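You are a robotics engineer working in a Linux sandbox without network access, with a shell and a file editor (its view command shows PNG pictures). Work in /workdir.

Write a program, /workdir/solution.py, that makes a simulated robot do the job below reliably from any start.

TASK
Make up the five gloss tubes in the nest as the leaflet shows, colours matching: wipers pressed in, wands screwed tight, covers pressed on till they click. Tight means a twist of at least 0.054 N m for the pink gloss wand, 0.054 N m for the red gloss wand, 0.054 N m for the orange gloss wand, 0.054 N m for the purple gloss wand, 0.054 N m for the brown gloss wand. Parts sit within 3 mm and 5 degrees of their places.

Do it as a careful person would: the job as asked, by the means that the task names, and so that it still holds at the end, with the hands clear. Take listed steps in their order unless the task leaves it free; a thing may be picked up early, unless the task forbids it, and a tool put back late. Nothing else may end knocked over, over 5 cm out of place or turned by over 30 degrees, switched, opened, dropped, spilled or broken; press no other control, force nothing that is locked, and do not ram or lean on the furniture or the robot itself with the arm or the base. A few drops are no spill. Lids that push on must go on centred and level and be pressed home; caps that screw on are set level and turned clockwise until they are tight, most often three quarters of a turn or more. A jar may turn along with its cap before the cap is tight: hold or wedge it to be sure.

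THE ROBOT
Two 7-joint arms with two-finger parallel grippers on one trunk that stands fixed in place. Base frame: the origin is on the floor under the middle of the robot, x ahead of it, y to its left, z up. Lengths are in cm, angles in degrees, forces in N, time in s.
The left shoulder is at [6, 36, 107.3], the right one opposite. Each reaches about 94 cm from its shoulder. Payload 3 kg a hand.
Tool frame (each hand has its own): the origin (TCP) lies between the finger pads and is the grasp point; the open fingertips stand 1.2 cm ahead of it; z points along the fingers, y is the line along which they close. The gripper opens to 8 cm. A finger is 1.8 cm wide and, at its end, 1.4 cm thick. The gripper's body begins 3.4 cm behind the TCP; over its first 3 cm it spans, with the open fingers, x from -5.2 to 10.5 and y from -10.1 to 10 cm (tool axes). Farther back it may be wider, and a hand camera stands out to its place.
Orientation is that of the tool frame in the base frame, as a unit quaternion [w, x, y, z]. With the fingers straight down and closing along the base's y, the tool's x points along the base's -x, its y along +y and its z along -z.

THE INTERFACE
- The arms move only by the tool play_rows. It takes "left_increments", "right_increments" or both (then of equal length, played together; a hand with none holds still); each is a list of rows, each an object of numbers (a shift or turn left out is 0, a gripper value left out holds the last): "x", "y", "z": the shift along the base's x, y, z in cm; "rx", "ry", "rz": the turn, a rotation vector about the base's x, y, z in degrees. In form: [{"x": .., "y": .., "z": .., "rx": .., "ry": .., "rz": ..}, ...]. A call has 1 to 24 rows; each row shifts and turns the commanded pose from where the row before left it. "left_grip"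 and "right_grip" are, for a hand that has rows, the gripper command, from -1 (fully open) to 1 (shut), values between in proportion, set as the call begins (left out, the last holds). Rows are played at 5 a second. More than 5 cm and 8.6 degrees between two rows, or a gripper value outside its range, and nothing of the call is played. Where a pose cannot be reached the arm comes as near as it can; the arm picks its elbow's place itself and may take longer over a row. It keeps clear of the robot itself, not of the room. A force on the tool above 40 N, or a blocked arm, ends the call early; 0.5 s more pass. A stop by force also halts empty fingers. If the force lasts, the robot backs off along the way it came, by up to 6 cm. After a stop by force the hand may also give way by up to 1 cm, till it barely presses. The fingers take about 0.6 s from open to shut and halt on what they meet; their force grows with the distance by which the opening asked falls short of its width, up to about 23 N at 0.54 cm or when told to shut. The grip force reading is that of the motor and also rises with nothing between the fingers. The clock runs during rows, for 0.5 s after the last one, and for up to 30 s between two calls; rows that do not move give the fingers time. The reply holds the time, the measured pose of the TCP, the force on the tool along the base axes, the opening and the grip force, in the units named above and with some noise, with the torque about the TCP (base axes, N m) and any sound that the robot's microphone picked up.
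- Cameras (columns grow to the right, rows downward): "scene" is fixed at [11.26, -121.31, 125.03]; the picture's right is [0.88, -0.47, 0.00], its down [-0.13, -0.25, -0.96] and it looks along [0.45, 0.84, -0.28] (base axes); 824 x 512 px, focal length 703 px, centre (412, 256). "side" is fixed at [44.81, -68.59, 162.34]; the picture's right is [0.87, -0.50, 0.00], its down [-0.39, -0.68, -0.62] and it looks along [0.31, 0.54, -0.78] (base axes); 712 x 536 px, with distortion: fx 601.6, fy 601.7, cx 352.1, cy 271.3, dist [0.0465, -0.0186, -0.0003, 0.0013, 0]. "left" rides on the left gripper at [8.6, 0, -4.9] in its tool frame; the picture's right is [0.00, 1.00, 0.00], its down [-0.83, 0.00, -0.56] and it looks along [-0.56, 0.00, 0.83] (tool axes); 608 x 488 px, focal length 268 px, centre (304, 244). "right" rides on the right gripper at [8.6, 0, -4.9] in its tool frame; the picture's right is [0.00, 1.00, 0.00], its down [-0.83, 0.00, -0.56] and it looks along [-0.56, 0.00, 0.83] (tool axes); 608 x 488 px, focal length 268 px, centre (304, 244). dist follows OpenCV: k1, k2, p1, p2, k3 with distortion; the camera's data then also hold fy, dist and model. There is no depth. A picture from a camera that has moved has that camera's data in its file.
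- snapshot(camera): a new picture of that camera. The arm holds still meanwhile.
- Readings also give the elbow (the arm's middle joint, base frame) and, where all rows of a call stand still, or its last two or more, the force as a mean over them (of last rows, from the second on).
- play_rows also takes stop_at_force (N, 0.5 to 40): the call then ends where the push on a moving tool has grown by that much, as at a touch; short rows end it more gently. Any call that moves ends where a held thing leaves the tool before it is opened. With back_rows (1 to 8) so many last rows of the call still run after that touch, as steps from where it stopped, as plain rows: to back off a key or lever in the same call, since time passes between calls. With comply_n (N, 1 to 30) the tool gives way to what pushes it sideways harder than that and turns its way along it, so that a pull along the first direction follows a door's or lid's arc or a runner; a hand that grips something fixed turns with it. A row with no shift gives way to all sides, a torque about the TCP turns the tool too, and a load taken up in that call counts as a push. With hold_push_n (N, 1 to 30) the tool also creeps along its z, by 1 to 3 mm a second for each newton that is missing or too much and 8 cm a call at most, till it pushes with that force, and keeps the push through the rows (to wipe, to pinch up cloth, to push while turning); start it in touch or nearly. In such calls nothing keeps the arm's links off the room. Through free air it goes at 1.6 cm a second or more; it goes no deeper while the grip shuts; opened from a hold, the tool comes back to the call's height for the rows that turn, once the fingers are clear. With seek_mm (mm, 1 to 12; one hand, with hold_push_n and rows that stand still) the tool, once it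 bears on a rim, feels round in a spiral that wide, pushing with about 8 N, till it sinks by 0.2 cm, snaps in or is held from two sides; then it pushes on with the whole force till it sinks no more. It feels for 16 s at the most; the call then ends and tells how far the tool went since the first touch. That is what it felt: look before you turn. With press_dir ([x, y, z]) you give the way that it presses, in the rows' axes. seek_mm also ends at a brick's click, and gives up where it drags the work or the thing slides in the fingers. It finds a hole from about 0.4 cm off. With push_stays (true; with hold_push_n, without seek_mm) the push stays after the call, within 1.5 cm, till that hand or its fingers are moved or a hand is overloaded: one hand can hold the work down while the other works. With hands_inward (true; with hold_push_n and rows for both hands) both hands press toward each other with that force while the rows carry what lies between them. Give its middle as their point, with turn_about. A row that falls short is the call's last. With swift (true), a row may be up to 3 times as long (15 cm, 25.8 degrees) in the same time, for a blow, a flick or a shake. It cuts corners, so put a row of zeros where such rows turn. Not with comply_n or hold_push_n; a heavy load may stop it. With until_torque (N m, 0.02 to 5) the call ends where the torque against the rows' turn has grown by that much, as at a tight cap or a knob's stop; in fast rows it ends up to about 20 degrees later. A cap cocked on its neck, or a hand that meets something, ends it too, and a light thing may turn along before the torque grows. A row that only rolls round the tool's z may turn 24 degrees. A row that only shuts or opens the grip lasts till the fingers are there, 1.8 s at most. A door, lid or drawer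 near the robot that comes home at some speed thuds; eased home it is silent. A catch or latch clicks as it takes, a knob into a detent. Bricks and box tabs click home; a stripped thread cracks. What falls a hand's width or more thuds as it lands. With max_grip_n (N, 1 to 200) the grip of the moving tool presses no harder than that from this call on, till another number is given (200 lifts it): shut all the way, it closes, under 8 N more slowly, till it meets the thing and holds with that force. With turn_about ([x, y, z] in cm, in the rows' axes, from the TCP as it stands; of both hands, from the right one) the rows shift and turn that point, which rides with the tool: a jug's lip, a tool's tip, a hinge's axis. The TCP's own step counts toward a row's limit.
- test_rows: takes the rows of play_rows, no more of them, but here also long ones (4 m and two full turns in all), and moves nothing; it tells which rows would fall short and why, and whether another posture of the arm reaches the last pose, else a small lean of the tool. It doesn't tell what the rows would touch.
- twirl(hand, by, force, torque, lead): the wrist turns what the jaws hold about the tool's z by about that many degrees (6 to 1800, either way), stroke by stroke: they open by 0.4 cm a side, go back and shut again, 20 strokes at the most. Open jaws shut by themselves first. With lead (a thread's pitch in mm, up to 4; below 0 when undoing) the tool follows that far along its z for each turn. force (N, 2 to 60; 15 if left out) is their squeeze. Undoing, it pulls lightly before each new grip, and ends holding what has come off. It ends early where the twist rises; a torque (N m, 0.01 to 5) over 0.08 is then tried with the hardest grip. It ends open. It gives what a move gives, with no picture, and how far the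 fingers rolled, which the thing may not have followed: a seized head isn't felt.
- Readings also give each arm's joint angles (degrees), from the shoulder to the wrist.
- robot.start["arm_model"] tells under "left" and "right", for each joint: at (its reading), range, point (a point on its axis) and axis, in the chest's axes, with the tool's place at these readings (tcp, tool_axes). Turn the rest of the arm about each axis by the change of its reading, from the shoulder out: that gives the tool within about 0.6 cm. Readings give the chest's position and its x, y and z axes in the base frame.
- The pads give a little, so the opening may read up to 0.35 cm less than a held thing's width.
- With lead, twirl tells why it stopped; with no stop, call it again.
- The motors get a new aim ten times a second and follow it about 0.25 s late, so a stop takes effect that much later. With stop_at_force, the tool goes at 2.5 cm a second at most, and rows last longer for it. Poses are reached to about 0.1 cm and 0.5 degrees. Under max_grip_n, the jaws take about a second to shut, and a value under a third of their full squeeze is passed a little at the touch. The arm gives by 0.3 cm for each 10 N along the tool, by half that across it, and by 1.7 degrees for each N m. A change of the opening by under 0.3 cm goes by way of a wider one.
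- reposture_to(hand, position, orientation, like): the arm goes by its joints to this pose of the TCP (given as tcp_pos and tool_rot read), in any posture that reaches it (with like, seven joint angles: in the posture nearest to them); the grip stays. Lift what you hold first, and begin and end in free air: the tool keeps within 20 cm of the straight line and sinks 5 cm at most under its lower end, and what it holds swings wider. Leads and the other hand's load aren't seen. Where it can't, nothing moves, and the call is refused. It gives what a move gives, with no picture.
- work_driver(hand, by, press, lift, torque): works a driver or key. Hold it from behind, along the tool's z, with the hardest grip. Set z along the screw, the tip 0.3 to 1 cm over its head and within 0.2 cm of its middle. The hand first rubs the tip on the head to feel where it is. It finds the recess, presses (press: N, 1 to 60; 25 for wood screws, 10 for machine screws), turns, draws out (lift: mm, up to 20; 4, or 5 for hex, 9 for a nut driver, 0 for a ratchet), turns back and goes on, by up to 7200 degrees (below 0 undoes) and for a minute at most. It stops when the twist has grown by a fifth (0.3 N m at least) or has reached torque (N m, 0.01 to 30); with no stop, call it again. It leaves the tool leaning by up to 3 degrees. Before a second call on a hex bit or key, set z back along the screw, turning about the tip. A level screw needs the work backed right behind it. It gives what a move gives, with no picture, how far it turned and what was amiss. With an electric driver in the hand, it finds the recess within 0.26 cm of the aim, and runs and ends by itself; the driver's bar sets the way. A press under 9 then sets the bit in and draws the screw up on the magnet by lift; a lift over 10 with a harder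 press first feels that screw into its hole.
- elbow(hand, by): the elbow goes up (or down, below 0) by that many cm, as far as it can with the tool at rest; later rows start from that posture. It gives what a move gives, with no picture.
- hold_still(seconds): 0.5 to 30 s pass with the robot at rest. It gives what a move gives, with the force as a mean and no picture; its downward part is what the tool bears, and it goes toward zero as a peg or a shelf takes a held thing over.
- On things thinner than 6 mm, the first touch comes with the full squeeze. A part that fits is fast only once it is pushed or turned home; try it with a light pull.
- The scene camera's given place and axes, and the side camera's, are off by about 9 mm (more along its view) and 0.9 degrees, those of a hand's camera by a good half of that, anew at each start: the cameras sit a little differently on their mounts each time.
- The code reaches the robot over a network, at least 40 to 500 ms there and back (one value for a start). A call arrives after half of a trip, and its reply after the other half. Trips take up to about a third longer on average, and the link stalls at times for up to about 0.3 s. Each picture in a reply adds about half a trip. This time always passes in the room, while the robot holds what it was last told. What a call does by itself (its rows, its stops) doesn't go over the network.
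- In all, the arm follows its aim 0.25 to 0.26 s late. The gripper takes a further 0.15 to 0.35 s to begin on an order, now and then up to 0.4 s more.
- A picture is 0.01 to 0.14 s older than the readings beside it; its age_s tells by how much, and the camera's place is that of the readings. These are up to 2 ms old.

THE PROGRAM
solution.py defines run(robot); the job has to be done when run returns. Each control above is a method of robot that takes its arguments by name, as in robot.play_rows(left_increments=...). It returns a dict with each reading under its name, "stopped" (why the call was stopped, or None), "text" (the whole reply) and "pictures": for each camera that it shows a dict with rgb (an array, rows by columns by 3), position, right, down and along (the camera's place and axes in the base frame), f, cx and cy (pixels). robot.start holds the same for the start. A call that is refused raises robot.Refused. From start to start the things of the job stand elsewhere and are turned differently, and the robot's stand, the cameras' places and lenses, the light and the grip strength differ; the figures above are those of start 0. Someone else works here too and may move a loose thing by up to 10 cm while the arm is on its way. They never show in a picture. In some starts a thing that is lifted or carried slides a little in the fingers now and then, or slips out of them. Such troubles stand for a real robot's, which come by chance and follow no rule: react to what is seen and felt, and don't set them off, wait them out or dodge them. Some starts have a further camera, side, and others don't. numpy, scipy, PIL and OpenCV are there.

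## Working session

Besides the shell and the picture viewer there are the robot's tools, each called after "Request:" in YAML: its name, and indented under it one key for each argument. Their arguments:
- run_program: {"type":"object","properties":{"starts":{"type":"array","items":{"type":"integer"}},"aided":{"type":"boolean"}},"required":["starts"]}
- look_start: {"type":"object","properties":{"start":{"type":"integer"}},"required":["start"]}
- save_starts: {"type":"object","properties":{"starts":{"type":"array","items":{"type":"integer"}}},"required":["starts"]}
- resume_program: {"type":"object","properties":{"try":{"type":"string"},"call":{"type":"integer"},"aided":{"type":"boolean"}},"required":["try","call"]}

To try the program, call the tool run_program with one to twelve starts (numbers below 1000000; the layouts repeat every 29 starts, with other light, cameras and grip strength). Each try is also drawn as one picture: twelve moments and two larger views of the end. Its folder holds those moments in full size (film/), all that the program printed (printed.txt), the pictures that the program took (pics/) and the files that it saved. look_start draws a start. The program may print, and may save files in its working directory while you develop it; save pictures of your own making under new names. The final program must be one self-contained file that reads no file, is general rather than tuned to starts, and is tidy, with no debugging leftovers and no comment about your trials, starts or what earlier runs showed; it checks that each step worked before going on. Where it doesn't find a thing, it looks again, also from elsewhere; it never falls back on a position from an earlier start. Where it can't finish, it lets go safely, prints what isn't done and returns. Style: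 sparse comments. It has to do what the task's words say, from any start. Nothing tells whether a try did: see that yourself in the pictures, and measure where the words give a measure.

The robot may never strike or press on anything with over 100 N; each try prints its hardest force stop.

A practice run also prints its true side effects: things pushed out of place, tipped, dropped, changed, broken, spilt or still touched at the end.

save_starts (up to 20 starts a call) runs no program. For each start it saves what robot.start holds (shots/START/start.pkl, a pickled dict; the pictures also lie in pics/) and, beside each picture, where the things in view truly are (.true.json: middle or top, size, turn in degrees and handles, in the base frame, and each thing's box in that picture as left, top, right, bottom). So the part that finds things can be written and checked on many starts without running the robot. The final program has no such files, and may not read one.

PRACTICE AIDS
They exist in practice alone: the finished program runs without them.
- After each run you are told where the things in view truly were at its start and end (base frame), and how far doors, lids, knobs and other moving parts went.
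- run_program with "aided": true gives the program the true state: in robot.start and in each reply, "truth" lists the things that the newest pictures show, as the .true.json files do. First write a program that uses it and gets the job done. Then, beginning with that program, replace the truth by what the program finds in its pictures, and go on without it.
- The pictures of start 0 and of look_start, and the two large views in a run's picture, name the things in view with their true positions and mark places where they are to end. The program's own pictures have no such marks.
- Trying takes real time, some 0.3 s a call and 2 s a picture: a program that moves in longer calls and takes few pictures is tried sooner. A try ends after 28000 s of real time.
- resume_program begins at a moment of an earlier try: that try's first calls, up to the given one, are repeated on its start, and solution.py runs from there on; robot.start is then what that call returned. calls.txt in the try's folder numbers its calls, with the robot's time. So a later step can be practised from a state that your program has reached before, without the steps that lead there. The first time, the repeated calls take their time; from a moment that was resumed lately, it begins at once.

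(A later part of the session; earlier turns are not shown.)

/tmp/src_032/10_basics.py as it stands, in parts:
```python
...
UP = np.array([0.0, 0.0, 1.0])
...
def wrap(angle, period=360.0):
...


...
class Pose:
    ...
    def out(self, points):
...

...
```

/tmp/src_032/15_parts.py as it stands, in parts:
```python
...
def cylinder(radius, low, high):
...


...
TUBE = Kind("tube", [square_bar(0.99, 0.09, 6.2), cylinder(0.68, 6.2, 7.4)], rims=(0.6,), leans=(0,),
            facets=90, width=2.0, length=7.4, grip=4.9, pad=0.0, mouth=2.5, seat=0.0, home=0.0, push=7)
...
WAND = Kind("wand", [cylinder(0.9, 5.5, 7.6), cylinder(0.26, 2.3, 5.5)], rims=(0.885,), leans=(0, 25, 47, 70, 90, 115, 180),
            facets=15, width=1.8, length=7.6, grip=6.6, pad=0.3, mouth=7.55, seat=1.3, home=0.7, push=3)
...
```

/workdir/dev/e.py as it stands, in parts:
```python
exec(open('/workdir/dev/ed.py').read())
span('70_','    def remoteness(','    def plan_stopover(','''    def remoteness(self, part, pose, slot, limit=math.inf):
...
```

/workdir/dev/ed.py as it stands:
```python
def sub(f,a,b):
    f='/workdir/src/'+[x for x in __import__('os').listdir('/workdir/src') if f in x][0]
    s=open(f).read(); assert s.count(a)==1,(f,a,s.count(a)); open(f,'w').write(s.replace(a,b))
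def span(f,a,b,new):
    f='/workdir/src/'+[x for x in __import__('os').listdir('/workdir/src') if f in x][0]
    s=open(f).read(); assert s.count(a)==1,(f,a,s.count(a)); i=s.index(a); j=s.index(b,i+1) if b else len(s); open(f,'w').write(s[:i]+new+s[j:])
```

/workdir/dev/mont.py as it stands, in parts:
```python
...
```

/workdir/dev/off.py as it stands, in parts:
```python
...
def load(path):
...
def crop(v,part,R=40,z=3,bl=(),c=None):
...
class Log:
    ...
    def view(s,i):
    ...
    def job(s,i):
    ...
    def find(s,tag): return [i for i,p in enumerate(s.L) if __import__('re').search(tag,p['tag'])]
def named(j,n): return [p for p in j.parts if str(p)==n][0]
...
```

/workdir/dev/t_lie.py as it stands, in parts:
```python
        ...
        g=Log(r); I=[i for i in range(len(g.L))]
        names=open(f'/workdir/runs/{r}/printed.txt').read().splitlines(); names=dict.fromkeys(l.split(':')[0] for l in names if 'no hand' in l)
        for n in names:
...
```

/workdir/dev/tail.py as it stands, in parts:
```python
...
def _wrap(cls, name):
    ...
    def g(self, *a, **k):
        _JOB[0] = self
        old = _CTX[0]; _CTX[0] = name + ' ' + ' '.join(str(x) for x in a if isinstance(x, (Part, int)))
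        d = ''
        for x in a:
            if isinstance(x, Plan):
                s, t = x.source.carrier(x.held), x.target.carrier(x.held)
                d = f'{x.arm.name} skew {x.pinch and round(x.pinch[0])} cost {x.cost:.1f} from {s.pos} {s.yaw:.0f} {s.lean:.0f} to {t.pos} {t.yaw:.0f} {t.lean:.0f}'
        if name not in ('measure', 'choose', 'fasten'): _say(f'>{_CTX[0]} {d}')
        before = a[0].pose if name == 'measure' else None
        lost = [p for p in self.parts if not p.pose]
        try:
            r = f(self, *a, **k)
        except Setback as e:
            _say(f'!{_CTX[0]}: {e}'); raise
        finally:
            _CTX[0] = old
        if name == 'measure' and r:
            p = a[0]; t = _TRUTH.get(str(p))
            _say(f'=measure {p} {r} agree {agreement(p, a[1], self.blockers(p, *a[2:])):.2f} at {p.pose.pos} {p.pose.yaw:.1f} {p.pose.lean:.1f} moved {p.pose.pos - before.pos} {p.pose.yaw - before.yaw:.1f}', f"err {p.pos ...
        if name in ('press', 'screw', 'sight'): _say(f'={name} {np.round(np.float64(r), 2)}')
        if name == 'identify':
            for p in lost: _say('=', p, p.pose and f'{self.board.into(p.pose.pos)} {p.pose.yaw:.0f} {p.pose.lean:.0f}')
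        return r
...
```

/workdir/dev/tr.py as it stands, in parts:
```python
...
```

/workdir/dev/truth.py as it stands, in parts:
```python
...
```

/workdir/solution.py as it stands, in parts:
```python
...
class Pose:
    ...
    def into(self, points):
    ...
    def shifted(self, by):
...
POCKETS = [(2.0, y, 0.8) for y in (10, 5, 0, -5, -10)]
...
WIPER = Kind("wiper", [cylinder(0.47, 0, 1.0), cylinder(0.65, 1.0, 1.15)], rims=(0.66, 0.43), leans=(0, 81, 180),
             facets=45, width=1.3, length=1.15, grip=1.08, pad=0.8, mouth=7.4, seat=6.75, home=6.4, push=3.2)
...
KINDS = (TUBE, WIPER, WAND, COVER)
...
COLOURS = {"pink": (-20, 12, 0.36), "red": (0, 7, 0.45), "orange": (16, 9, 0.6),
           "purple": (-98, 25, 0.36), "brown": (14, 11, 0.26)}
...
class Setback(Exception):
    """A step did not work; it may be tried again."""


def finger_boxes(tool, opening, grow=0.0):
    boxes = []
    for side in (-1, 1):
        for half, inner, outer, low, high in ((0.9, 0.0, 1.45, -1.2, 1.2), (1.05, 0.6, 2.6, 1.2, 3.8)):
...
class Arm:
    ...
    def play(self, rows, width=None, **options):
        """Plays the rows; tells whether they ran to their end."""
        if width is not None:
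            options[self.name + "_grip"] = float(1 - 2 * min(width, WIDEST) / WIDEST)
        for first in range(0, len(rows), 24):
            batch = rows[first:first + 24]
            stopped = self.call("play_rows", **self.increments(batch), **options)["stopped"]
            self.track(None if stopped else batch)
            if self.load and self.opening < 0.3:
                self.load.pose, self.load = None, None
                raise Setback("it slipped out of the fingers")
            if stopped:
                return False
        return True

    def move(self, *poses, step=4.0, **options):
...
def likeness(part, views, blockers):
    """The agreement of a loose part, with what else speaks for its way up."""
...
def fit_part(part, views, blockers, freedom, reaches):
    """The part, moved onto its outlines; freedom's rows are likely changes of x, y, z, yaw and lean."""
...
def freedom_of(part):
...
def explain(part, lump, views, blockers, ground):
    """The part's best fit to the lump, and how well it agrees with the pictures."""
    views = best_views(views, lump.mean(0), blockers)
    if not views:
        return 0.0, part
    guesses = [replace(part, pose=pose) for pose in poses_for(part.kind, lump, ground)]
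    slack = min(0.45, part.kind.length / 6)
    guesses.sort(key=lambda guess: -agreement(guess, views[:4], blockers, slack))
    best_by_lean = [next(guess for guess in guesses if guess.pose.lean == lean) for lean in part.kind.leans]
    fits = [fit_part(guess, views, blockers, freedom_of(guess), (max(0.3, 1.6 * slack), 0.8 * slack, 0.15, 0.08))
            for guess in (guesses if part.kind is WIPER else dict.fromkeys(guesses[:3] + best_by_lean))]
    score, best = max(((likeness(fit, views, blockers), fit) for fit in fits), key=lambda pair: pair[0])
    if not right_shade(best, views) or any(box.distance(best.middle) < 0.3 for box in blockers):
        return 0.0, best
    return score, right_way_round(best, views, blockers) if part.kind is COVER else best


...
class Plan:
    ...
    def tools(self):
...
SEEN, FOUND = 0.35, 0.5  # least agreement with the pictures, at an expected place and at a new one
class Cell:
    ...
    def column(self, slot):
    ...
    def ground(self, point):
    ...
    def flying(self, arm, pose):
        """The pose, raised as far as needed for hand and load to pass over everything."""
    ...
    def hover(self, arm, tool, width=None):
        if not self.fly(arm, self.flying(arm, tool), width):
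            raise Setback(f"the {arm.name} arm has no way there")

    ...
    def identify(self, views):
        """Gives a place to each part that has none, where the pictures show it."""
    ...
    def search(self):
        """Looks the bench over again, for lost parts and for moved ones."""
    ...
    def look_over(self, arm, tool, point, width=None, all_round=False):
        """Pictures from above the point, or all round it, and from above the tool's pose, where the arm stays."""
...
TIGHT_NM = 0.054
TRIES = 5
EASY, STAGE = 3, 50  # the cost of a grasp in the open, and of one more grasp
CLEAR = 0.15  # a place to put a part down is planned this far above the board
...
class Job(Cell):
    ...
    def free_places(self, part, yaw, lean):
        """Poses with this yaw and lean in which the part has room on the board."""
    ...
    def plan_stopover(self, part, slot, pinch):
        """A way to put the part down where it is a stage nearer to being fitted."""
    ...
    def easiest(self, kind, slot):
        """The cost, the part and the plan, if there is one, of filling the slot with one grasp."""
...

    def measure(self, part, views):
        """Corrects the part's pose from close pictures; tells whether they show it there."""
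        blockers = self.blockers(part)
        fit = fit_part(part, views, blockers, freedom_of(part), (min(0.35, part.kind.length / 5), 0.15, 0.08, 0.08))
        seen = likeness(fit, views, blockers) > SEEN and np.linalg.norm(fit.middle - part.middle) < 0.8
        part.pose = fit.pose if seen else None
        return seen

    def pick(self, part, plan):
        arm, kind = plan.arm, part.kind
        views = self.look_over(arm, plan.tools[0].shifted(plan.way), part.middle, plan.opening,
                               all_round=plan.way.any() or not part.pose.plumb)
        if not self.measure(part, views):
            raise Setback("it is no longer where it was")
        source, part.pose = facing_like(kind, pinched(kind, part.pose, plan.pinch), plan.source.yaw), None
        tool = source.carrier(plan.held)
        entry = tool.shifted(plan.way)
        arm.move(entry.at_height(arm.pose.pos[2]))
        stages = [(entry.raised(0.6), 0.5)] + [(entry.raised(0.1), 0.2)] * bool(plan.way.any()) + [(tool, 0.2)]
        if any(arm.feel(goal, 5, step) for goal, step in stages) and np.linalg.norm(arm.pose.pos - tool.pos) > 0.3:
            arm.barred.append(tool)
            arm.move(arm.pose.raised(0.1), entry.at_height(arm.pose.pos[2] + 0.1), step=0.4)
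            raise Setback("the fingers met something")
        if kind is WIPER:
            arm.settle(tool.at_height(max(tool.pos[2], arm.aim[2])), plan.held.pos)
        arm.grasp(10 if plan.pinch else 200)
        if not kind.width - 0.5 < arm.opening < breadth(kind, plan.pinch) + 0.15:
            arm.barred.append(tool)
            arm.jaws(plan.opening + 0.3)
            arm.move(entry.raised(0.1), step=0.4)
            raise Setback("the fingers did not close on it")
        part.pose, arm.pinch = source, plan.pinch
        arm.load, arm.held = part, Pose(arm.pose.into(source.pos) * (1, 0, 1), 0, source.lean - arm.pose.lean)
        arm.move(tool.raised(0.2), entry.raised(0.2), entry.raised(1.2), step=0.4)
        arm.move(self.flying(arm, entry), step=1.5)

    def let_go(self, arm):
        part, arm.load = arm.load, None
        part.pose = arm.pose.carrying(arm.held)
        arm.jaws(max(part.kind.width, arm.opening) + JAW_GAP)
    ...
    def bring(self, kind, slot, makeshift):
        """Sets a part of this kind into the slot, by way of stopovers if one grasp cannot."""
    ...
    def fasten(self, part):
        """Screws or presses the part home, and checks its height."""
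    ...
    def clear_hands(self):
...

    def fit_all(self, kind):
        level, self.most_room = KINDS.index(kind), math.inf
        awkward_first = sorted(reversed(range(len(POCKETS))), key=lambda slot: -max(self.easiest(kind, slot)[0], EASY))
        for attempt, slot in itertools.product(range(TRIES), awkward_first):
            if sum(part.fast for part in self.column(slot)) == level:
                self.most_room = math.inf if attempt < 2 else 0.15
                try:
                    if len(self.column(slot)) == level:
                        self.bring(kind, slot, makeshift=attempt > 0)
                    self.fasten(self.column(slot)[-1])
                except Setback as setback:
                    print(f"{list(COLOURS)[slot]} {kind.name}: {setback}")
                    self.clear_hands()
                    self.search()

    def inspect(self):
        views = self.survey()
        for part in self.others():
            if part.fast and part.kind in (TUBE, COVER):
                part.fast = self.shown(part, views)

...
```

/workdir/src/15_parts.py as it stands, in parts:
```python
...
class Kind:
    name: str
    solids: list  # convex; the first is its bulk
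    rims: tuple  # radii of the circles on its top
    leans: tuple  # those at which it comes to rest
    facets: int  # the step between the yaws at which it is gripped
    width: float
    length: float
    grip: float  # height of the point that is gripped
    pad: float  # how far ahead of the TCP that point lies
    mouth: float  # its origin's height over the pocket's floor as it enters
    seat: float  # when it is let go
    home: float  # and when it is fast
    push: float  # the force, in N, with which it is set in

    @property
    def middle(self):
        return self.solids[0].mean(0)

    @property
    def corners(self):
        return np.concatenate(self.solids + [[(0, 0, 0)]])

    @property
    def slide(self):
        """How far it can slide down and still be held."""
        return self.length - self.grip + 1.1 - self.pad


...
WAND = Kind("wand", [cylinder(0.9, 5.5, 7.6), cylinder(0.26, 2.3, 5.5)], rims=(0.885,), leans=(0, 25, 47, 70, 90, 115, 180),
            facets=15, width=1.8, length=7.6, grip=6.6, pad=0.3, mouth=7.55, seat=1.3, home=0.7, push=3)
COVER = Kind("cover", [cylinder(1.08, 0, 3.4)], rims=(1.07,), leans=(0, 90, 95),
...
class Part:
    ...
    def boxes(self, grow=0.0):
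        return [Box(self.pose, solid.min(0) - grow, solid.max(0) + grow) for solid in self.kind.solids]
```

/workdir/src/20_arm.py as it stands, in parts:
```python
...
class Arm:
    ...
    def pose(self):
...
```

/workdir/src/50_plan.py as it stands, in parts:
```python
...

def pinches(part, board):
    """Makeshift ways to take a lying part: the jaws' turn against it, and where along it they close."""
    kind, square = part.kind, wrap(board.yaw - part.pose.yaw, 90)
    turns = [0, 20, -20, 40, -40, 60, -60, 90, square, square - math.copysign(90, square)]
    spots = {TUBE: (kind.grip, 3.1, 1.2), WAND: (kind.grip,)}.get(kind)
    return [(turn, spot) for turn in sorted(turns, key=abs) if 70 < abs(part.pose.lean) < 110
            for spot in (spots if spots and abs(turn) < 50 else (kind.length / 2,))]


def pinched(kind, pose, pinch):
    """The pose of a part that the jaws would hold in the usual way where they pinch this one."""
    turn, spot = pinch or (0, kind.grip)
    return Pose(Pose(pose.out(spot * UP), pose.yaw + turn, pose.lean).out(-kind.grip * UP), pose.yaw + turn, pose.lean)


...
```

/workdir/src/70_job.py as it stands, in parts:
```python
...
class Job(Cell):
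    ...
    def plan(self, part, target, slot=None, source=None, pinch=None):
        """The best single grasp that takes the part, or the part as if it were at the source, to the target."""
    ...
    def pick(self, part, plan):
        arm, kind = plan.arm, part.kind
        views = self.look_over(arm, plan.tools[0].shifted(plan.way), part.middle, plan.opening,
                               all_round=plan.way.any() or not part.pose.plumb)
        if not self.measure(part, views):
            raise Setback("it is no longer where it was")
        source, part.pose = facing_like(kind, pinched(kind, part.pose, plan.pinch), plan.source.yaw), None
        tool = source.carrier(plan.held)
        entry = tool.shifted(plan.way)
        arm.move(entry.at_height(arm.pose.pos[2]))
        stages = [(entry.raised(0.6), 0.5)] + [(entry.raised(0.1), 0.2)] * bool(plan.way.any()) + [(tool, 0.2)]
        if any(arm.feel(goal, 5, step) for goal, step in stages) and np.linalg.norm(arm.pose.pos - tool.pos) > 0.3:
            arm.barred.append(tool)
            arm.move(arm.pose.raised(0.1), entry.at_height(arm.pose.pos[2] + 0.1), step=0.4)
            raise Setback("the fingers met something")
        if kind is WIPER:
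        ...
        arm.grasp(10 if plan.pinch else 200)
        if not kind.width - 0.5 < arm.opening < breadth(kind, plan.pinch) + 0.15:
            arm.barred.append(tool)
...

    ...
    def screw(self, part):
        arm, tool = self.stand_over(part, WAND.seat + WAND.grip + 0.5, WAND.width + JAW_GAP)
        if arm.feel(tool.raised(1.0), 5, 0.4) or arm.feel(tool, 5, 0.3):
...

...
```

```bash
cd /workdir; sed -n 50,80p dev/off.py; python - <<'E'
exec(open('/workdir/dev/off.py').read())
g=Log('035_start143'); i=[k for k,p in enumerate(g.L) if p['tag'].startswith('pick brown wand')][-1]
j=g.job(i-5); p=[q for q in j.parts if str(q)=='brown wand'][0]
ims=[crop(g.view(k),p,R=100,z=2,c=p.pose.out(3.8*UP)) for k in (i-4,i-2,i)]
cv2.imwrite('/workdir/view/w.png',np.hstack(ims)[...,::-1])
E
```

```text
    def job(s,i):
        p=s.L[i]; r=_R(); r.start=p['readings']; j=Job(r); j.board=Pose(*s.L[-1]['board'])
        for q,(n,pose,slot) in zip(j.parts,p['parts']): q.pose=pose and Pose(*pose); q.slot=slot
        return j
    def truth(s,i,name):
        T=[t for t in s.L[i]['readings'].get('truth') or [] if t['name'].replace(' gloss','')==name]
        return T[0] if T else None
    def find(s,tag): return [i for i,p in enumerate(s.L) if __import__('re').search(tag,p['tag'])]
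def named(j,n): return [p for p in j.parts if str(p)==n][0]
def show_fit(v,part,bl,R=70,z=3):
    im=crop(v,part,R,z,bl); u,w=np.clip(v.project(part.middle),R,v.size-R).astype(int)
    for m,c in((measure_outline,(255,255,0)),(measure_rims,(0,255,255))):
        for q in m(v,part,bl,.08)[1]: cv2.circle(im,tuple(np.round((q-(u-R,w-R)+.5)*z-.5).astype(int).tolist()),1,c,-1)
    return im
def saved_job(s):
    rd,b,ps=pickle.load(open(f'/workdir/dev/job{s}.pkl','rb')); r=_R(); r.start=rd; j=Job(r); j.board=Pose(*b)
    for p,q in zip(j.parts,ps): p.pose=Pose(*q)
    return j
```

View /workdir/view/w.png

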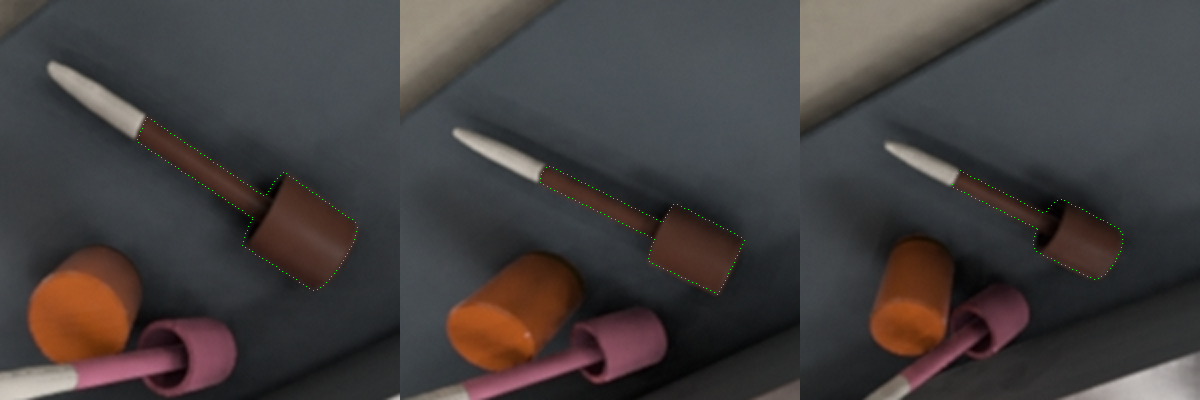

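```bash
cd /workdir; cp -r src /tmp/src_035; python - <<'E'
exec(open('/workdir/dev/ed.py').read())
sub('15_parts','''    push: float  # the force, in N, with which it is set in
''','''    push: float  # the force, in N, with which it is set in
    pale: tuple = ()  # further solids, which do not have its colour
''')
sub('15_parts','''        return np.concatenate(self.solids + [[(0, 0, 0)]])
''','''        return np.concatenate([*self.solids, *self.pale])
''')
sub('15_parts','''for solid in self.kind.solids]''','''for solid in (*self.kind.solids, *self.kind.pale)]''')
sub('15_parts','''grip=6.6, pad=0.3, mouth=7.55, seat=1.3, home=0.7, push=3)''','''grip=6.75, pad=0.3, mouth=7.55, seat=1.3, home=0.7, push=3,
            pale=(cylinder(0.26, 0, 2.3),))''')
sub('70_job','WAND.seat + WAND.grip + 0.5','WAND.seat + WAND.length - 0.5')
span('50_plan','def pinches(part, board):','def pinched','''def pinches(part, board):
    """Makeshift ways to take a lying part: the jaws' turn against it, and where along it they close."""
    kind, square = part.kind, wrap(board.yaw - part.pose.yaw, 90)
    turns = [0, 20, -20, 40, -40, 60, -60, square, square - math.copysign(90, square)] + [90] * (kind is not WAND)
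    spots = {TUBE: (kind.grip, 3.1, 1.2), WAND: (kind.grip, 4.2, 2.7, 1.2)}.get(kind)
    return [(turn, spot) for turn in sorted(turns, key=abs) if 70 < abs(part.pose.lean) < 110
            for spot in (spots if spots and abs(turn) < 50 else (kind.length / 2,))]


''')
sub('70_job','''        if not kind.width - 0.5 < arm.opening <''','''        if not (0.3 if plan.pinch else kind.width - 0.5) < arm.opening <''')
E
sed -i "s/names=dict.fromkeys(l.split(':')\[0\] for l in names if 'no hand' in l)/names=dict.fromkeys(l.split(':')[0] for l in names if 'no hand' in l)/" dev/t_lie.py
python dev/t_lie.py cases 035_start140 035_start142 035_start143 035_start144 035_start145 & python dev/t_lie.py 5 24 2; wait
```

```text
20 wand 4 [ -1.5 -20.2] 18  NONE 2s
1 wand 4 [ -3.6 -17.8] -9  r(10>10)pinch-81@3.8 l(45>-45) 5s
035_start140 pink wand [  5.26 -19.29   0.95] 89 90  r(-28>-28)pinch0@1.2 l(0>0) l(45>-45) 10s
6 wand 4 [ -2.7 -18.6] -43  r(10>10)pinch-40@4.2 r(45>-45) 4s
035_start142 orange wand [ 6.8  -8.39  0.91] 156 91  r(-10>-10)pinch-20@4.2 l(45>-45) 5s
6 wand 0 [  6.5 -15.3] 115  r(10>10)pinch-25@4.2 r(45>-45) 5s
1 wand 3 [ -1.3 -21.1] 5  NONE 2s
035_start143 pink wand [7.91 3.35 0.94] 233 91  l(-0>-0)pinch0@1.2 r(45>-45) 4s
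035_start143 brown wand [9.68 0.36 0.91] 153 91  r(0>-1) r(45>-45) 2s
035_start144 pink wand [  1.27 -20.04   0.93] 269 91  NONE 2s
9 wand 4 [ -4.6 -17.6] -18  r(10>10)pinch-40@1.2 l(45>-45) 7s
035_start145 brown wand [  7.83 -16.91   0.93] 54 89  r(10>10)pinch36@4.2TIGHT r(45>-45) 6s
20 wand 1 [7.  5.6] -93  r(-10>-10)pinch-87@3.8TIGHT r(45>-45) 5s
6 wand 3 [ -5.8 -19. ] 136  NONE 3s
9 wand 3 [ -4.3 -17.4] 137  NONE 3s
0 wand 3 [ -5.9 -16.2] -99  r(10>10) r(45>-45) 2s
10 wand 4 [ -4.  -12.7] 114  r(10>10)pinch-20@2.7 r(45>-45) 4s
13 wand 2 [  8.2 -21.7] -23  NONE 2s
18 wand 4 [ -6.7 -18.6] -64  l(36>36)pinch20@2.7 l(0>0) r(45>-45) 9s
0 wand 0 [  3.  -16.7] 177  r(0>0)pinch-87@3.8 r(45>-45) 4s
15 wand 2 [  9.6 -22.7] 123  r(-20>-20)pinch-20@2.7 r(0>0) r(45>-45) 11s
6 wand 4 [  2.3 -17.1] 78  NONE 2s
6 wand 3 [ 7.7 -5.5] 83  l(-20>-20)pinch-83@3.8 r(45>-45) 6s
20 wand 4 [ -6.2 -17.4] 114  NONE 3s
15 wand 2 [ 14.7 -25.6] 150  r(10>10) l(45>-45) 2s
13 wand 3 [ -5.  -14.7] 174  NONE 3s
9 wand 1 [-10.2  -7.4] 100  r(0>0) r(45>-45) 3s
26 wand 1 [ -7.4 -13. ] -114  l(0>0) l(45>-45) 2s
26 wand 3 [  2.  -19.2] 132  r(36>36)pinch-40@1.2TIGHT r(0>0) l(45>-45) 11s
9 wand 4 [  3.8 -21.1] -156  NONE 3s
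```

```bash
cd /workdir; python - <<'E'
exec(open('/workdir/dev/ed.py').read())
sub('20_arm','''    """A step did not work; it may be tried again."""
''','''    """A step did not work; it may be tried again."""


class Slip(Setback):
    """A part that was properly held has left the fingers."""
''')
sub('20_arm','''            if self.load and self.opening < 0.3:
                self.load.pose, self.load = None, None
                raise Setback("it slipped out of the fingers")
''','''            if self.load and self.opening < 0.3:
                self.load.pose, self.load = None, None
                raise (Setback if self.pinch else Slip)("it slipped out of the fingers")
''')
sub('70_job','TRIES = 5\n','TRIES, FAILURES = 12, 5  # the most for one part; a slip is no failure\n')
span('70_job','    def fit_all(self, kind):','    def inspect','''    def fit_all(self, kind):
        level, failures, self.most_room = KINDS.index(kind), [0] * len(POCKETS), math.inf
        awkward_first = sorted(reversed(range(len(POCKETS))), key=lambda slot: -max(self.easiest(kind, slot)[0], EASY))
        for slot in awkward_first * TRIES:
            if sum(part.fast for part in self.column(slot)) == level and failures[slot] < FAILURES:
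                self.most_room = math.inf if failures[slot] < 2 else 0.15
                try:
                    if len(self.column(slot)) == level:
                        self.bring(kind, slot, makeshift=failures[slot] > 0)
                    self.fasten(self.column(slot)[-1])
                except Setback as setback:
                    print(f"{list(COLOURS)[slot]} {kind.name}: {setback}")
                    failures[slot] += not isinstance(setback, Slip)
                    self.clear_hands()
                    self.search()

''')
span('70_job','    def measure(self, part, views):','        source, part.pose =','''    def measure(self, part, views):
        """Corrects the part's pose from close pictures; tells whether it is now known well enough to be fitted."""
        blockers = self.blockers(part)
        fit = fit_part(part, views, blockers, freedom_of(part), (min(0.35, part.kind.length / 5), 0.15, 0.08, 0.08))
        score = likeness(fit, views, blockers)
        if score < SEEN or np.linalg.norm(fit.middle - part.middle) > 0.8:
            part.pose = None
            raise Setback("it is no longer where it was")
        part.pose = fit.pose
        return score > 0.6 or part.kind is WIPER or abs(wrap(fit.pose.lean, 90)) < 8

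    def pick(self, part, plan):
        arm, kind = plan.arm, part.kind
        sure = self.measure(part, self.look_over(arm, plan.tools[0].shifted(plan.way), part.middle, plan.opening,
                                                 all_round=plan.way.any() or not part.pose.plumb))
''')
sub('70_job','''        arm.move(self.flying(arm, entry), step=1.5)
''','''        arm.move(self.flying(arm, entry), step=1.5)
        if not sure:
            part.pose = next(self.free_places(part, source.yaw, source.lean), source)
            raise Setback("it has to be put down to be seen clearly")
''')
E
sed -i "s/if name == 'measure' and r:/if name == 'measure':/" dev/tail.py
(cat src/*.py dev/tail.py dev/force3_tail.py; echo "_COUNTS, _LAST = (('wand', 3),), 2") > solution.py; python -c "import solution"
```

```text
(no output)
```

Request:
run_program:
  starts: [147,148,149,150,151,152]
  aided: true

```text
start 147: the program ran to its end; ended at 2805 s after 1444 calls; force stops 0; side effects: none; picture: runs/036_start147/film.png
truly, at the start (base frame, cm): pink gloss tube middle [61.2, 4.0, 79.6], turned -120.0 degrees; red gloss tube middle [81.3, 15.5, 79.6], turned 165.0 degrees; orange gloss tube middle [61.7, 35.6, 78.7], turned 30.0 degrees; purple gloss tube middle [84.2, 0.6, 79.6], turned 125.0 degrees; brown gloss tube middle [60.8, 12.3, 79.6], turned -116.0 degrees; wiper middle [60.5, 28.5, 77.7], turned 90.0 degrees; pink gloss wand middle [75.5, -22.5, 80.2], turned 90.0 degrees; pink cover middle [57.9, -16.1, 77.6], turned 59.0 degrees; wiper middle [65.5, 28.5, 77.7], turned 90.0 degrees; red gloss wand middle [60.5, -22.5, 80.2], turned 90.0 degrees; red cover middle [61.7, -10.2, 77.6], turned 124.0 degrees; wiper middle [70.5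, 28.5, 77.7], turned 90.0 degrees; orange gloss wand middle [80.5, -22.5, 80.2], turned 90.0 degrees; orange cover middle [80.7, -9.1, 77.6], turned 145.0 degrees; wiper middle [75.5, 28.5, 77.7], turned 90.0 degrees; purple gloss wand middle [65.5, -22.5, 80.2], turned 90.0 degrees
truly, at the end (base frame, cm): pink gloss tube middle [72.5, 9.0, 80.4], turned -180.0 degrees; red gloss tube middle [72.5, 4.0, 80.4], turned 178.0 degrees; orange gloss tube middle [72.5, -1.0, 80.4], turned -2.0 degrees; purple gloss tube middle [72.5, -6.0, 80.4], turned -180.0 degrees; brown gloss tube middle [72.5, -11.0, 80.4], turned -90.0 degrees; wiper middle [72.5, -6.0, 83.7], turned 88.0 degrees; pink gloss wand middle [74.9, -1.6, 80.0], turned 2.0 degrees; pink cover middle [57.9, -16.1, 77.6], turned 59.0 degrees; wiper middle [72.5, -1.0, 83.7], turned 88.0 degrees; red gloss wand middle [72.5, 4.0, 81.2], turned 163.0 degrees; red cover middle [61.7, -10.2, 77.6], turned 124.0 degrees; wiper middle [72.5, 4.0, 83.7], turned 90.0 degrees; orange gloss wand middle [72.5, -1.0, 81.2], turned -17.0 degrees; orange cover middle [80.7, -9.1, 77.6], turned 145.0 degrees; wiper middle [72.5, 9.0, 83.7], turned 135.0 degrees; purple gloss wand middle [72.5, -6.0, 81.2], turned 120.0 degrees
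pink wand: dropped on purpose
brown wand: dropped on purpose
orange wand: dropped on purpose
pink wand: no hand can get at it
brown wand: no hand can get at it
pink wand: no hand can get at it
brown wand: the fingers met something
pink wand: no hand can get at it
brown wand: the right arm has no way there
pink wand: no hand can get at it
brown wand: the right arm has no way there
Not done: pink wand, pink cover, red cover, orange cover, purple cover, brown wand, brown cover.
fast 23332 cpu 107

start 148: the program ran to its end; ended at 1781 s after 1013 calls; force stops 0; side effects: none; picture: runs/036_start148/film.png
truly, at the start (base frame, cm): pink gloss tube middle [74.3, 13.9, 79.6], turned -85.0 degrees; red gloss tube middle [54.8, 33.2, 78.7], turned 48.0 degrees; orange gloss tube middle [53.2, -14.0, 79.6], turned 69.0 degrees; purple gloss tube middle [46.1, 5.9, 79.6], turned 31.0 degrees; brown gloss tube middle [67.5, 31.4, 78.7], turned 67.0 degrees; wiper middle [50.5, 23.5, 77.7], turned 90.0 degrees; pink gloss wand middle [65.5, -27.5, 80.2], turned 90.0 degrees; pink cover middle [42.3, -21.5, 76.7], turned 32.0 degrees; wiper middle [55.5, 23.5, 77.7], turned 90.0 degrees; red gloss wand middle [50.5, -27.5, 80.2], turned 90.0 degrees; red cover middle [66.2, -31.9, 77.6], turned -80.0 degrees; wiper middle [60.5, 23.5, 77.7], turned 90.0 degrees; orange gloss wand middle [70.5, -27.5, 80.2], turned 90.0 degrees; orange cover middle [55.7, -40.4, 77.6], turned 94.0 degrees; wiper middle [65.5, 23.5, 77.7], turned 90.0 degrees; purple gloss wand middle [55.5, -27.5, 80.2], turned 90.0 degrees
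truly, at the end (base frame, cm): pink gloss tube middle [62.5, 4.0, 80.4], turned 178.0 degrees; red gloss tube middle [62.5, -1.0, 80.4], turned -2.0 degrees; orange gloss tube middle [62.5, -6.0, 80.4], turned -2.0 degrees; purple gloss tube middle [62.4, -11.0, 80.4], turned -2.0 degrees; brown gloss tube middle [62.4, -16.0, 80.4], turned -2.0 degrees; wiper middle [62.4, -16.0, 83.7], turned 44.0 degrees; pink gloss wand middle [62.5, 4.0, 81.2], turned 103.0 degrees; pink cover middle [42.3, -21.5, 76.7], turned 32.0 degrees; wiper middle [62.4, -11.0, 83.7], turned 88.0 degrees; red gloss wand middle [62.5, -1.0, 81.2], turned 161.0 degrees; red cover middle [66.2, -31.9, 77.6], turned -80.0 degrees; wiper middle [62.5, -6.0, 83.7], turned 86.0 degrees; orange gloss wand middle [62.5, -6.0, 81.2], turned 163.0 degrees; orange cover middle [55.7, -40.4, 77.6], turned 94.0 degrees; wiper middle [62.5, -1.0, 83.7], turned 90.0 degrees; purple gloss wand middle [62.4, -11.0, 81.2], turned 118.0 degrees
brown wand: dropped on purpose
purple wand: dropped on purpose
red wand: dropped on purpose
Not done: pink cover, red cover, orange cover, purple cover, brown cover.
fast 33333 cpu 66

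start 149: the program ran to its end; ended at 1919 s after 1105 calls; force stops 0; side effects: none; picture: runs/036_start149/film.png
truly, at the start (base frame, cm): pink gloss tube middle [51.9, -16.1, 79.6], turned 131.0 degrees; red gloss tube middle [48.9, -6.8, 79.6], turned -88.0 degrees; orange gloss tube middle [45.1, 12.7, 79.6], turned -99.0 degrees; purple gloss tube middle [52.6, 31.9, 78.7], turned -110.0 degrees; brown gloss tube middle [56.5, -11.0, 79.6], turned -167.0 degrees; wiper middle [50.5, 23.5, 77.7], turned 90.0 degrees; pink gloss wand middle [65.5, -27.5, 80.2], turned 90.0 degrees; pink cover middle [69.7, -8.3, 77.6], turned -10.0 degrees; wiper middle [55.5, 23.5, 77.7], turned 90.0 degrees; red gloss wand middle [50.5, -27.5, 80.2], turned 90.0 degrees; red cover middle [61.9, -45.0, 76.7], turned 115.0 degrees; wiper middle [60.5, 23.5, 77.7], turned 90.0 degrees; orange gloss wand middle [70.5, -27.5, 80.2], turned 90.0 degrees; orange cover middle [77.7, -36.2, 76.7], turned 99.0 degrees; wiper middle [65.5, 23.5, 77.7], turned 90.0 degrees; purple gloss wand middle [55.5, -27.5, 80.2], turned 90.0 degrees
truly, at the end (base frame, cm): pink gloss tube middle [62.5, 4.0, 80.4], turned 178.0 degrees; red gloss tube middle [62.5, -1.0, 80.4], turned -92.0 degrees; orange gloss tube middle [62.5, -6.0, 80.4], turned -92.0 degrees; purple gloss tube middle [62.5, -11.0, 80.4], turned 178.0 degrees; brown gloss tube middle [62.5, -16.0, 80.4], turned -92.0 degrees; wiper middle [62.5, -16.0, 83.7], turned 43.0 degrees; pink gloss wand middle [62.5, 4.0, 81.2], turned 119.0 degrees; pink cover middle [69.7, -8.3, 77.6], turned -10.0 degrees; wiper middle [62.5, -11.0, 83.7], turned 88.0 degrees; red gloss wand middle [62.5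, -1.0, 81.2], turned -77.0 degrees; red cover middle [61.9, -45.0, 76.7], turned 115.0 degrees; wiper middle [62.5, -6.0, 83.7], turned 85.0 degrees; orange gloss wand middle [62.5, -6.0, 81.2], turned 164.0 degrees; orange cover middle [77.7, -36.2, 76.7], turned 99.0 degrees; wiper middle [62.5, -1.0, 83.7], turned 90.0 degrees; purple gloss wand middle [62.5, -11.0, 81.2], turned -69.0 degrees
purple wand: dropped on purpose
orange wand: dropped on purpose
red wand: dropped on purpose
Not done: pink cover, red cover, orange cover, purple cover, brown cover.
fast 33333 cpu 79

start 150: the program ran to its end; ended at 1869 s after 1061 calls; force stops 0; side effects: none; picture: runs/036_start150/film.png
truly, at the start (base frame, cm): pink gloss tube middle [45.8, -14.0, 79.6], turned -109.0 degrees; red gloss tube middle [33.0, -4.3, 78.7], turned -86.0 degrees; orange gloss tube middle [35.0, -27.8, 79.6], turned 32.0 degrees; purple gloss tube middle [36.1, -18.9, 79.6], turned 31.0 degrees; brown gloss tube middle [40.7, 8.7, 79.6], turned -94.0 degrees; wiper middle [40.5, 13.5, 77.7], turned 90.0 degrees; pink gloss wand middle [55.5, -37.5, 80.2], turned 90.0 degrees; pink cover middle [44.8, -27.1, 77.6], turned -160.0 degrees; wiper middle [45.5, 13.5, 77.7], turned 90.0 degrees; red gloss wand middle [40.5, -37.5, 80.2], turned 90.0 degrees; red cover middle [60.4, -23.2, 77.6], turned -171.0 degrees; wiper middle [50.5, 13.5, 77.7], turned 90.0 degrees; orange gloss wand middle [60.5, -37.5, 80.2], turned 90.0 degrees; orange cover middle [56.9, -50.6, 77.6], turned -152.0 degrees; wiper middle [55.5, 13.5, 77.7], turned 90.0 degrees; purple gloss wand middle [45.5, -37.5, 80.2], turned 90.0 degrees
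truly, at the end (base frame, cm): pink gloss tube middle [52.5, -6.0, 80.4], turned 178.0 degrees; red gloss tube middle [52.5, -11.0, 80.4], turned -92.0 degrees; orange gloss tube middle [52.5, -16.0, 80.4], turned -2.0 degrees; purple gloss tube middle [52.5, -21.0, 80.4], turned 88.0 degrees; brown gloss tube middle [52.5, -26.0, 80.4], turned -92.0 degrees; wiper middle [52.5, -6.0, 83.7], turned 90.0 degrees; pink gloss wand middle [52.5, -6.0, 81.2], turned -2.0 degrees; pink cover middle [44.8, -27.1, 77.6], turned -160.0 degrees; wiper middle [52.5, -16.0, 83.7], turned 88.0 degrees; red gloss wand middle [52.5, -11.0, 81.2], turned 163.0 degrees; red cover middle [60.4, -23.2, 77.6], turned -171.0 degrees; wiper middle [52.5, -21.0, 83.7], turned 42.0 degrees; orange gloss wand middle [52.5, -16.0, 81.2], turned -47.0 degrees; orange cover middle [56.9, -50.6, 77.6], turned -152.0 degrees; wiper middle [52.5, -26.0, 83.7], turned 45.0 degrees; purple gloss wand middle [52.5, -21.0, 81.2], turned 43.0 degrees
purple wand: dropped on purpose
orange wand: dropped on purpose
pink wand: dropped on purpose
Not done: pink cover, red cover, orange cover, purple cover, brown cover.
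fast 33333 cpu 71

start 151: the program ran to its end; ended at 2492 s after 1370 calls; force stops 0; side effects: none; picture: runs/036_start151/film.png
truly, at the start (base frame, cm): pink gloss tube middle [40.9, 34.8, 76.0], turned 90.0 degrees; red gloss tube middle [38.7, 4.7, 79.6], turned -172.0 degrees; orange gloss tube middle [44.9, -2.0, 79.6], turned 88.0 degrees; purple gloss tube middle [36.4, -13.0, 79.6], turned -150.0 degrees; brown gloss tube middle [32.5, 18.8, 78.7], turned 54.0 degrees; wiper middle [40.5, 23.5, 77.7], turned 90.0 degrees; pink gloss wand middle [55.5, -27.5, 80.2], turned 90.0 degrees; pink cover middle [35.8, -6.4, 77.6], turned -163.0 degrees; wiper middle [45.5, 23.5, 77.7], turned 90.0 degrees; red gloss wand middle [40.5, -27.5, 80.2], turned 90.0 degrees; red cover middle [63.1, -11.0, 77.6], turned -124.0 degrees; wiper middle [50.5, 23.5, 77.7], turned 90.0 degrees; orange gloss wand middle [60.5, -27.5, 80.2], turned 90.0 degrees; orange cover middle [55.0, -32.1, 77.6], turned -48.0 degrees; wiper middle [55.5, 23.5, 77.7], turned 90.0 degrees; purple gloss wand middle [45.5, -27.5, 80.2], turned 90.0 degrees
truly, at the end (base frame, cm): pink gloss tube middle [52.5, 4.0, 80.4], turned 178.0 degrees; red gloss tube middle [52.5, -1.0, 80.4], turned -180.0 degrees; orange gloss tube middle [52.5, -6.0, 80.4], turned 88.0 degrees; purple gloss tube middle [52.5, -11.0, 80.4], turned 178.0 degrees; brown gloss tube middle [52.5, -16.0, 80.4], turned -2.0 degrees; wiper middle [52.5, -6.0, 83.7], turned 88.0 degrees; pink gloss wand middle [52.5, 4.0, 81.2], turned 73.0 degrees; pink cover middle [35.8, -6.4, 77.6], turned -163.0 degrees; wiper middle [52.5, -11.0, 83.7], turned 86.0 degrees; red gloss wand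 middle [60.5, -4.5, 79.7], turned 43.0 degrees; red cover middle [63.1, -11.0, 77.6], turned -124.0 degrees; wiper middle [52.5, -16.0, 83.7], turned 87.0 degrees; orange gloss wand middle [52.5, -6.0, 81.2], turned 167.0 degrees; orange cover middle [55.0, -32.1, 77.6], turned -48.0 degrees; wiper middle [52.5, -1.0, 83.7], turned 90.0 degrees; purple gloss wand middle [52.5, -11.0, 81.2], turned 133.0 degrees
pink tube: no hand can get at it
brown wand: dropped on purpose
red wand: dropped on purpose
pink wand: dropped on purpose
red wand: the fingers met something
red wand: the fingers met something
red wand: the fingers met something
red wand: the fingers met something
Not done: pink cover, red wand, red cover, orange cover, purple cover, brown cover.
fast 32333 cpu 101

start 152: the program ran to its end; ended at 1933 s after 1052 calls; force stops 0; side effects: none; picture: runs/036_start152/film.png
truly, at the start (base frame, cm): pink gloss tube middle [35.6, -14.1, 79.6], turned 47.0 degrees; red gloss tube middle [48.0, 9.5, 79.6], turned 62.0 degrees; orange gloss tube middle [35.4, 6.9, 79.6], turned -109.0 degrees; purple gloss tube middle [65.8, -14.7, 79.6], turned 54.0 degrees; brown gloss tube middle [42.8, 23.2, 78.7], turned 62.0 degrees; wiper middle [40.5, 13.5, 77.7], turned 90.0 degrees; pink gloss wand middle [55.5, -37.5, 80.2], turned 90.0 degrees; pink cover middle [66.1, -49.9, 77.6], turned -13.0 degrees; wiper middle [45.5, 13.5, 77.7], turned 90.0 degrees; red gloss wand middle [40.5, -37.5, 80.2], turned 90.0 degrees; red cover middle [48.0, -55.0, 76.7], turned 25.0 degrees; wiper middle [50.5, 13.5, 77.7], turned 90.0 degrees; orange gloss wand middle [60.5, -37.5, 80.2], turned 90.0 degrees; orange cover middle [41.0, -31.0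, 77.6], turned 43.0 degrees; wiper middle [55.5, 13.5, 77.7], turned 90.0 degrees; purple gloss wand middle [45.5, -37.5, 80.2], turned 90.0 degrees
truly, at the end (base frame, cm): pink gloss tube middle [52.5, -6.0, 80.4], turned 88.0 degrees; red gloss tube middle [52.5, -11.0, 80.4], turned 88.0 degrees; orange gloss tube middle [52.5, -16.0, 80.4], turned -92.0 degrees; purple gloss tube middle [52.5, -21.0, 80.4], turned 178.0 degrees; brown gloss tube middle [52.5, -26.0, 80.4], turned 88.0 degrees; wiper middle [52.5, -6.0, 83.7], turned 89.0 degrees; pink gloss wand middle [52.5, -6.0, 81.2], turned 118.0 degrees; pink cover middle [66.1, -49.9, 77.6], turned -13.0 degrees; wiper middle [52.5, -16.0, 83.7], turned 88.0 degrees; red gloss wand middle [52.5, -11.0, 81.2], turned 163.0 degrees; red cover middle [48.0, -55.0, 76.7], turned 25.0 degrees; wiper middle [52.5, -21.0, 83.7], turned 41.0 degrees; orange gloss wand middle [52.5, -16.0, 81.2], turned 163.0 degrees; orange cover middle [41.0, -31.0, 77.6], turned 43.0 degrees; wiper middle [52.5, -26.0, 83.7], turned 43.0 degrees; purple gloss wand middle [52.5, -21.0, 81.2], turned -77.0 degrees
brown wand: dropped on purpose
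purple wand: dropped on purpose
orange wand: dropped on purpose
Not done: pink cover, red cover, orange cover, purple cover, brown cover.
fast 33333 cpu 76
```

```bash
cd /workdir; W=190 python dev/tr.py 036_start151 | grep -A3 '^>pick red wand' | grep -v '^>search\|^--' | tail -12; grep '^= red wand' runs/036_start151/trace.txt;  W=190 python dev/tr.py 036_start151 '^>pick red wand' 2 | tail -5; echo; W=190 python dev/tr.py 036_start147 | grep -A3 '^>pick brown wand' | grep -v '^>search\|^--\|^>survey' | tail -9;  grep '^= \(brown\|pink\) wand' runs/036_start147/trace.txt; W=190 python dev/tr.py 036_start147 '^>pick brown wand' 2 | tail -4;  W=190 python dev/tr.py 036_start147 '^>pick brown wand' 3 | tail -4
```

```text
>pick red wand right skew None cost 1.8 from [60.9 -4.64 77.76] 165 0 to [52.43 -1.41 85.36] 75 0
=measure red wand True agree 0.84 at [60.47 -4.52 70.36] 0.0 0.0 moved [-0.04 0.01 0.] 0.0 err [-0.03 -0.02 -5.54]
!pick red wand: the fingers met something
>pick red wand left skew None cost 1.1 from [60.5 -4.52 77.41] 195 0 to [52.53 -1.02 85.01] 270 0
=measure red wand True agree 0.90 at [60.51 -4.5 70.37] 0.0 0.0 moved [0.02 0.02 0.] 0.0 err [0.01 0. -5.53]
!pick red wand: the fingers met something
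>pick red wand left skew None cost 2.4 from [60.87 -4.72 77.76] 150 0 to [52.53 -0.62 85.36] 270 0
=measure red wand True agree 0.88 at [60.51 -4.5 70.36] 0.0 0.0 moved [-0.01 0.01 0.] 0.0 err [0.01 -0. -5.54]
!pick red wand: the fingers met something
>pick red wand right skew None cost 3.2 from [60.56 -4.57 77.41] 150 -10 to [52.52 -1.07 85.01] 75 -10
=measure red wand True agree 0.89 at [60.47 -4.54 70.36] 0.0 0.0 moved [-0.04 0. 0.] 0.0 err [-0.03 -0.04 -5.54]
!pick red wand: the fingers met something
= red wand [-10.02 -21.48   0.49] 0 0
= red wand [ 9.99  1.49 -5.5 ] 0 0
= red wand [ 9.97  1.51 -5.5 ] 0 0
= red wand [ 9.99  1.51 -5.51] 0 0
= red wand [ 9.99  1.49 -5.5 ] 0 0
= red wand [10.01  1.49  7.6 ] 0 180
 #903 t1700.6 r 4 [] [60.9 -4.63 80.2] 164.7 0.3 F[0.1,0.6,-1.1] T-0.03 o2.7 
!pick red wand: the fingers met something
 #904 t1702.0 l 3 [] [37.95 50.07 110.25] -19.9 0.2 F[-0.2,0.2,-0.5] T0.01 o0.01 
 #905 t1704.1 r 7 [] [60.94 -4.6 87.33] 164.7 0.3 F[0.3,-0.3,0.1] T-0.02 o2.7 
 #907 t1709.7 r 23 [] [37.86 -49.99 110.3] 20.0 -0.2 F[0.6,-1.0,-0.1] T-0.02 o2.7 

!FORCED ('drop','wand',4)
>insert brown wand 4 right skew None cost 0.9 from [70.49 -22.48 83.43] 45 0 to [72.48 -11. 85.03] 60 0
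>pick brown wand right skew -11 cost 13.0 from [69.49 -19.74 77.43] 90 10 to [61.77 9.43 77.5] 214 10
=measure brown wand True agree 0.94 at [70.17 -22.84 76.4] 102.6 86.6 moved [0.16 0.05 -0.46] 1.4 
!pick brown wand: the fingers met something
>pick brown wand right skew -10 cost 17.1 from [69.57 -19.72 77.42] 270 -10 to [61.78 9.42 77.56] 396 -10
!pick brown wand: the right arm has no way there
>pick brown wand right skew -10 cost 17.1 from [69.57 -19.72 77.42] 270 -10 to [61.78 9.42 77.56] 396 -10
!pick brown wand: the right arm has no way there
= pink wand [  5.   -21.46   0.5 ] 0 0
= brown wand [  0.01 -21.48   0.5 ] 0 0
= pink wand [ 3.72 -4.41  4.36] 84 92
= brown wand [ -0.48 -21.89   0.98] 101 90
= brown wand [ -0.46 -21.89   1.  ] 100 91
 #1078 t2180.2 l 3 [] [37.73 50.53 110.52] -20.1 -0.0 F[0.0,0.0,0.1] T-0.02 o2.97 
 #1079 t2182.9 r 9 [] [69.43 -16.87 87.51] 91.3 6.9 F[0.0,-0.9,0.9] T-0.04 o3.08 
 #1081 t2187.7 r 17 [] [38.1 -49.75 110.41] 20.0 0.2 F[0.4,0.1,-1.0] T-0.01 o3.08 
 #1082 t2191.2 r repos 0 [[38.01,-50.01,110.3],[0.0,-0.17364817766693036,0.9848077530122081,0.0],[5.4,-2.4,1.5,129.4,0.1,52.9,6.8]] [38.07 -49.96 110.28] 19.8 -0.0 F[-0.5,0.1,0.7] T0.0 o3.08
!pick brown wand: the right arm has no way there
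 #1205 t2399.8 l 3 [] [38.3 49.91 110.77] -20.1 -0.3 F[0.6,0.7,-0.6] T-0.02 o2.97 
 #1206 t2401.4 r 3 [] [76.96 -20.04 87.8] -90.0 -10.1 F[0.7,-0.3,0.3] T0.04 o3.0 
 #1208 t2406.4 r 18 [] [37.84 -50.04 110.24] 20.0 -0.1 F[0.2,-1.0,-0.5] T0.02 o3.0 
```

```bash
cd /workdir; python - <<'E'
exec(open('/workdir/dev/ed.py').read())
sub('40_find','''    score, best = max(((likeness(fit, views, blockers), fit) for fit in fits), key=lambda pair: pair[0])
''','''    scores = [likeness(fit, views, blockers) * (fit.pose.pos[2] > ground(fit.pose.pos) - 1) for fit in fits]
    score, best = max(zip(scores, fits), key=lambda pair: pair[0])
''')
sub('60_cell','''            raise Setback(f"the {arm.name} arm has no way there")''','''            arm.barred.append(tool)
            raise Setback(f"the {arm.name} arm has no way there")''')
E
python - <<'E'
exec(open('/workdir/dev/off.py').read())
g=Log('036_start151')
I=g.find('^survey'); groups=[]
for i in I:
    if groups and i==groups[-1][-1]+1: groups[-1].append(i)
    else: groups.append([i])
for G in groups[2:6]:
    j=g.job(G[0]); p=named(j,'red wand'); p.pose=None; j.identify([g.view(i) for i in G[:16]]); print(p.pose and (j.board.into(p.pose.pos),p.pose.lean))
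    pl=j.plan_stopover(p,1,None); print(pl and (pl.cost,[t.lean for t in pl.tools]))
E
cat src/*.py > solution.py; python - <<'E'
import ast,re,collections
src=open('/workdir/solution.py').read(); t=ast.parse(src)
names=collections.Counter(re.findall(r'[A-Za-z_]\w*',src))
defs=[n.name for n in ast.walk(t) if isinstance(n,(ast.FunctionDef,ast.ClassDef))]
defs+=[x.id for n in t.body if isinstance(n,ast.Assign) for tg in n.targets for x in ast.walk(tg) if isinstance(x,ast.Name)]
defs+=[a.asname or a.name for n in t.body if isinstance(n,(ast.Import,ast.ImportFrom)) for a in n.names]
defs+=[x.attr for x in ast.walk(t) if isinstance(x,ast.Attribute) and isinstance(x.ctx,ast.Store)]
print('unused',[d for d in set(defs) if names[d]<2])
for f in ast.walk(t):
    if isinstance(f,ast.FunctionDef):
        st={x.id for x in ast.walk(f) if isinstance(x,ast.Name) and isinstance(x.ctx,ast.Store)}|{a.arg for a in f.args.args}
        ld={x.id for x in ast.walk(f) if isinstance(x,ast.Name) and isinstance(x.ctx,ast.Load)}
        if st-ld-{'_'}: print(f.name,st-ld-{'_'})
L=src.splitlines(); print(len(L),'lines; long:',[(i+1,len(l)) for i,l in enumerate(L) if len(l)>125])
print([l.strip() for l in L if re.search(r'start\b.*\d{2}|truth|trial|debug',l)])
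E
```

```text
(array([9.99, 1.5 , 7.6 ]), 180.0)
None
(array([9.98, 1.49, 7.6 ]), 180.0)
None
(array([9.97, 1.51, 7.6 ]), 180.0)
None
(array([9.97, 1.48, 7.6 ]), 180.0)
None
unused ['__str__']
lower {'self'}
is_tight {'self'}
1558 lines; long: [(425, 127), (515, 131), (759, 128), (780, 126), (816, 126), (837, 127), (935, 128), (1017, 126), (1123, 129), (1137, 126), (1245, 136), (1262, 133), (1306, 126)]
['board = apply(least_squares(misfit, start, args=(measured,), loss="cauchy", f_scale=2.5 * reach, max_nfev=12).x)', 'if max(abs(start.lean), abs(goal.lean)) > 25 and len(arm.between(start, goal, 100)) > 9:']
```

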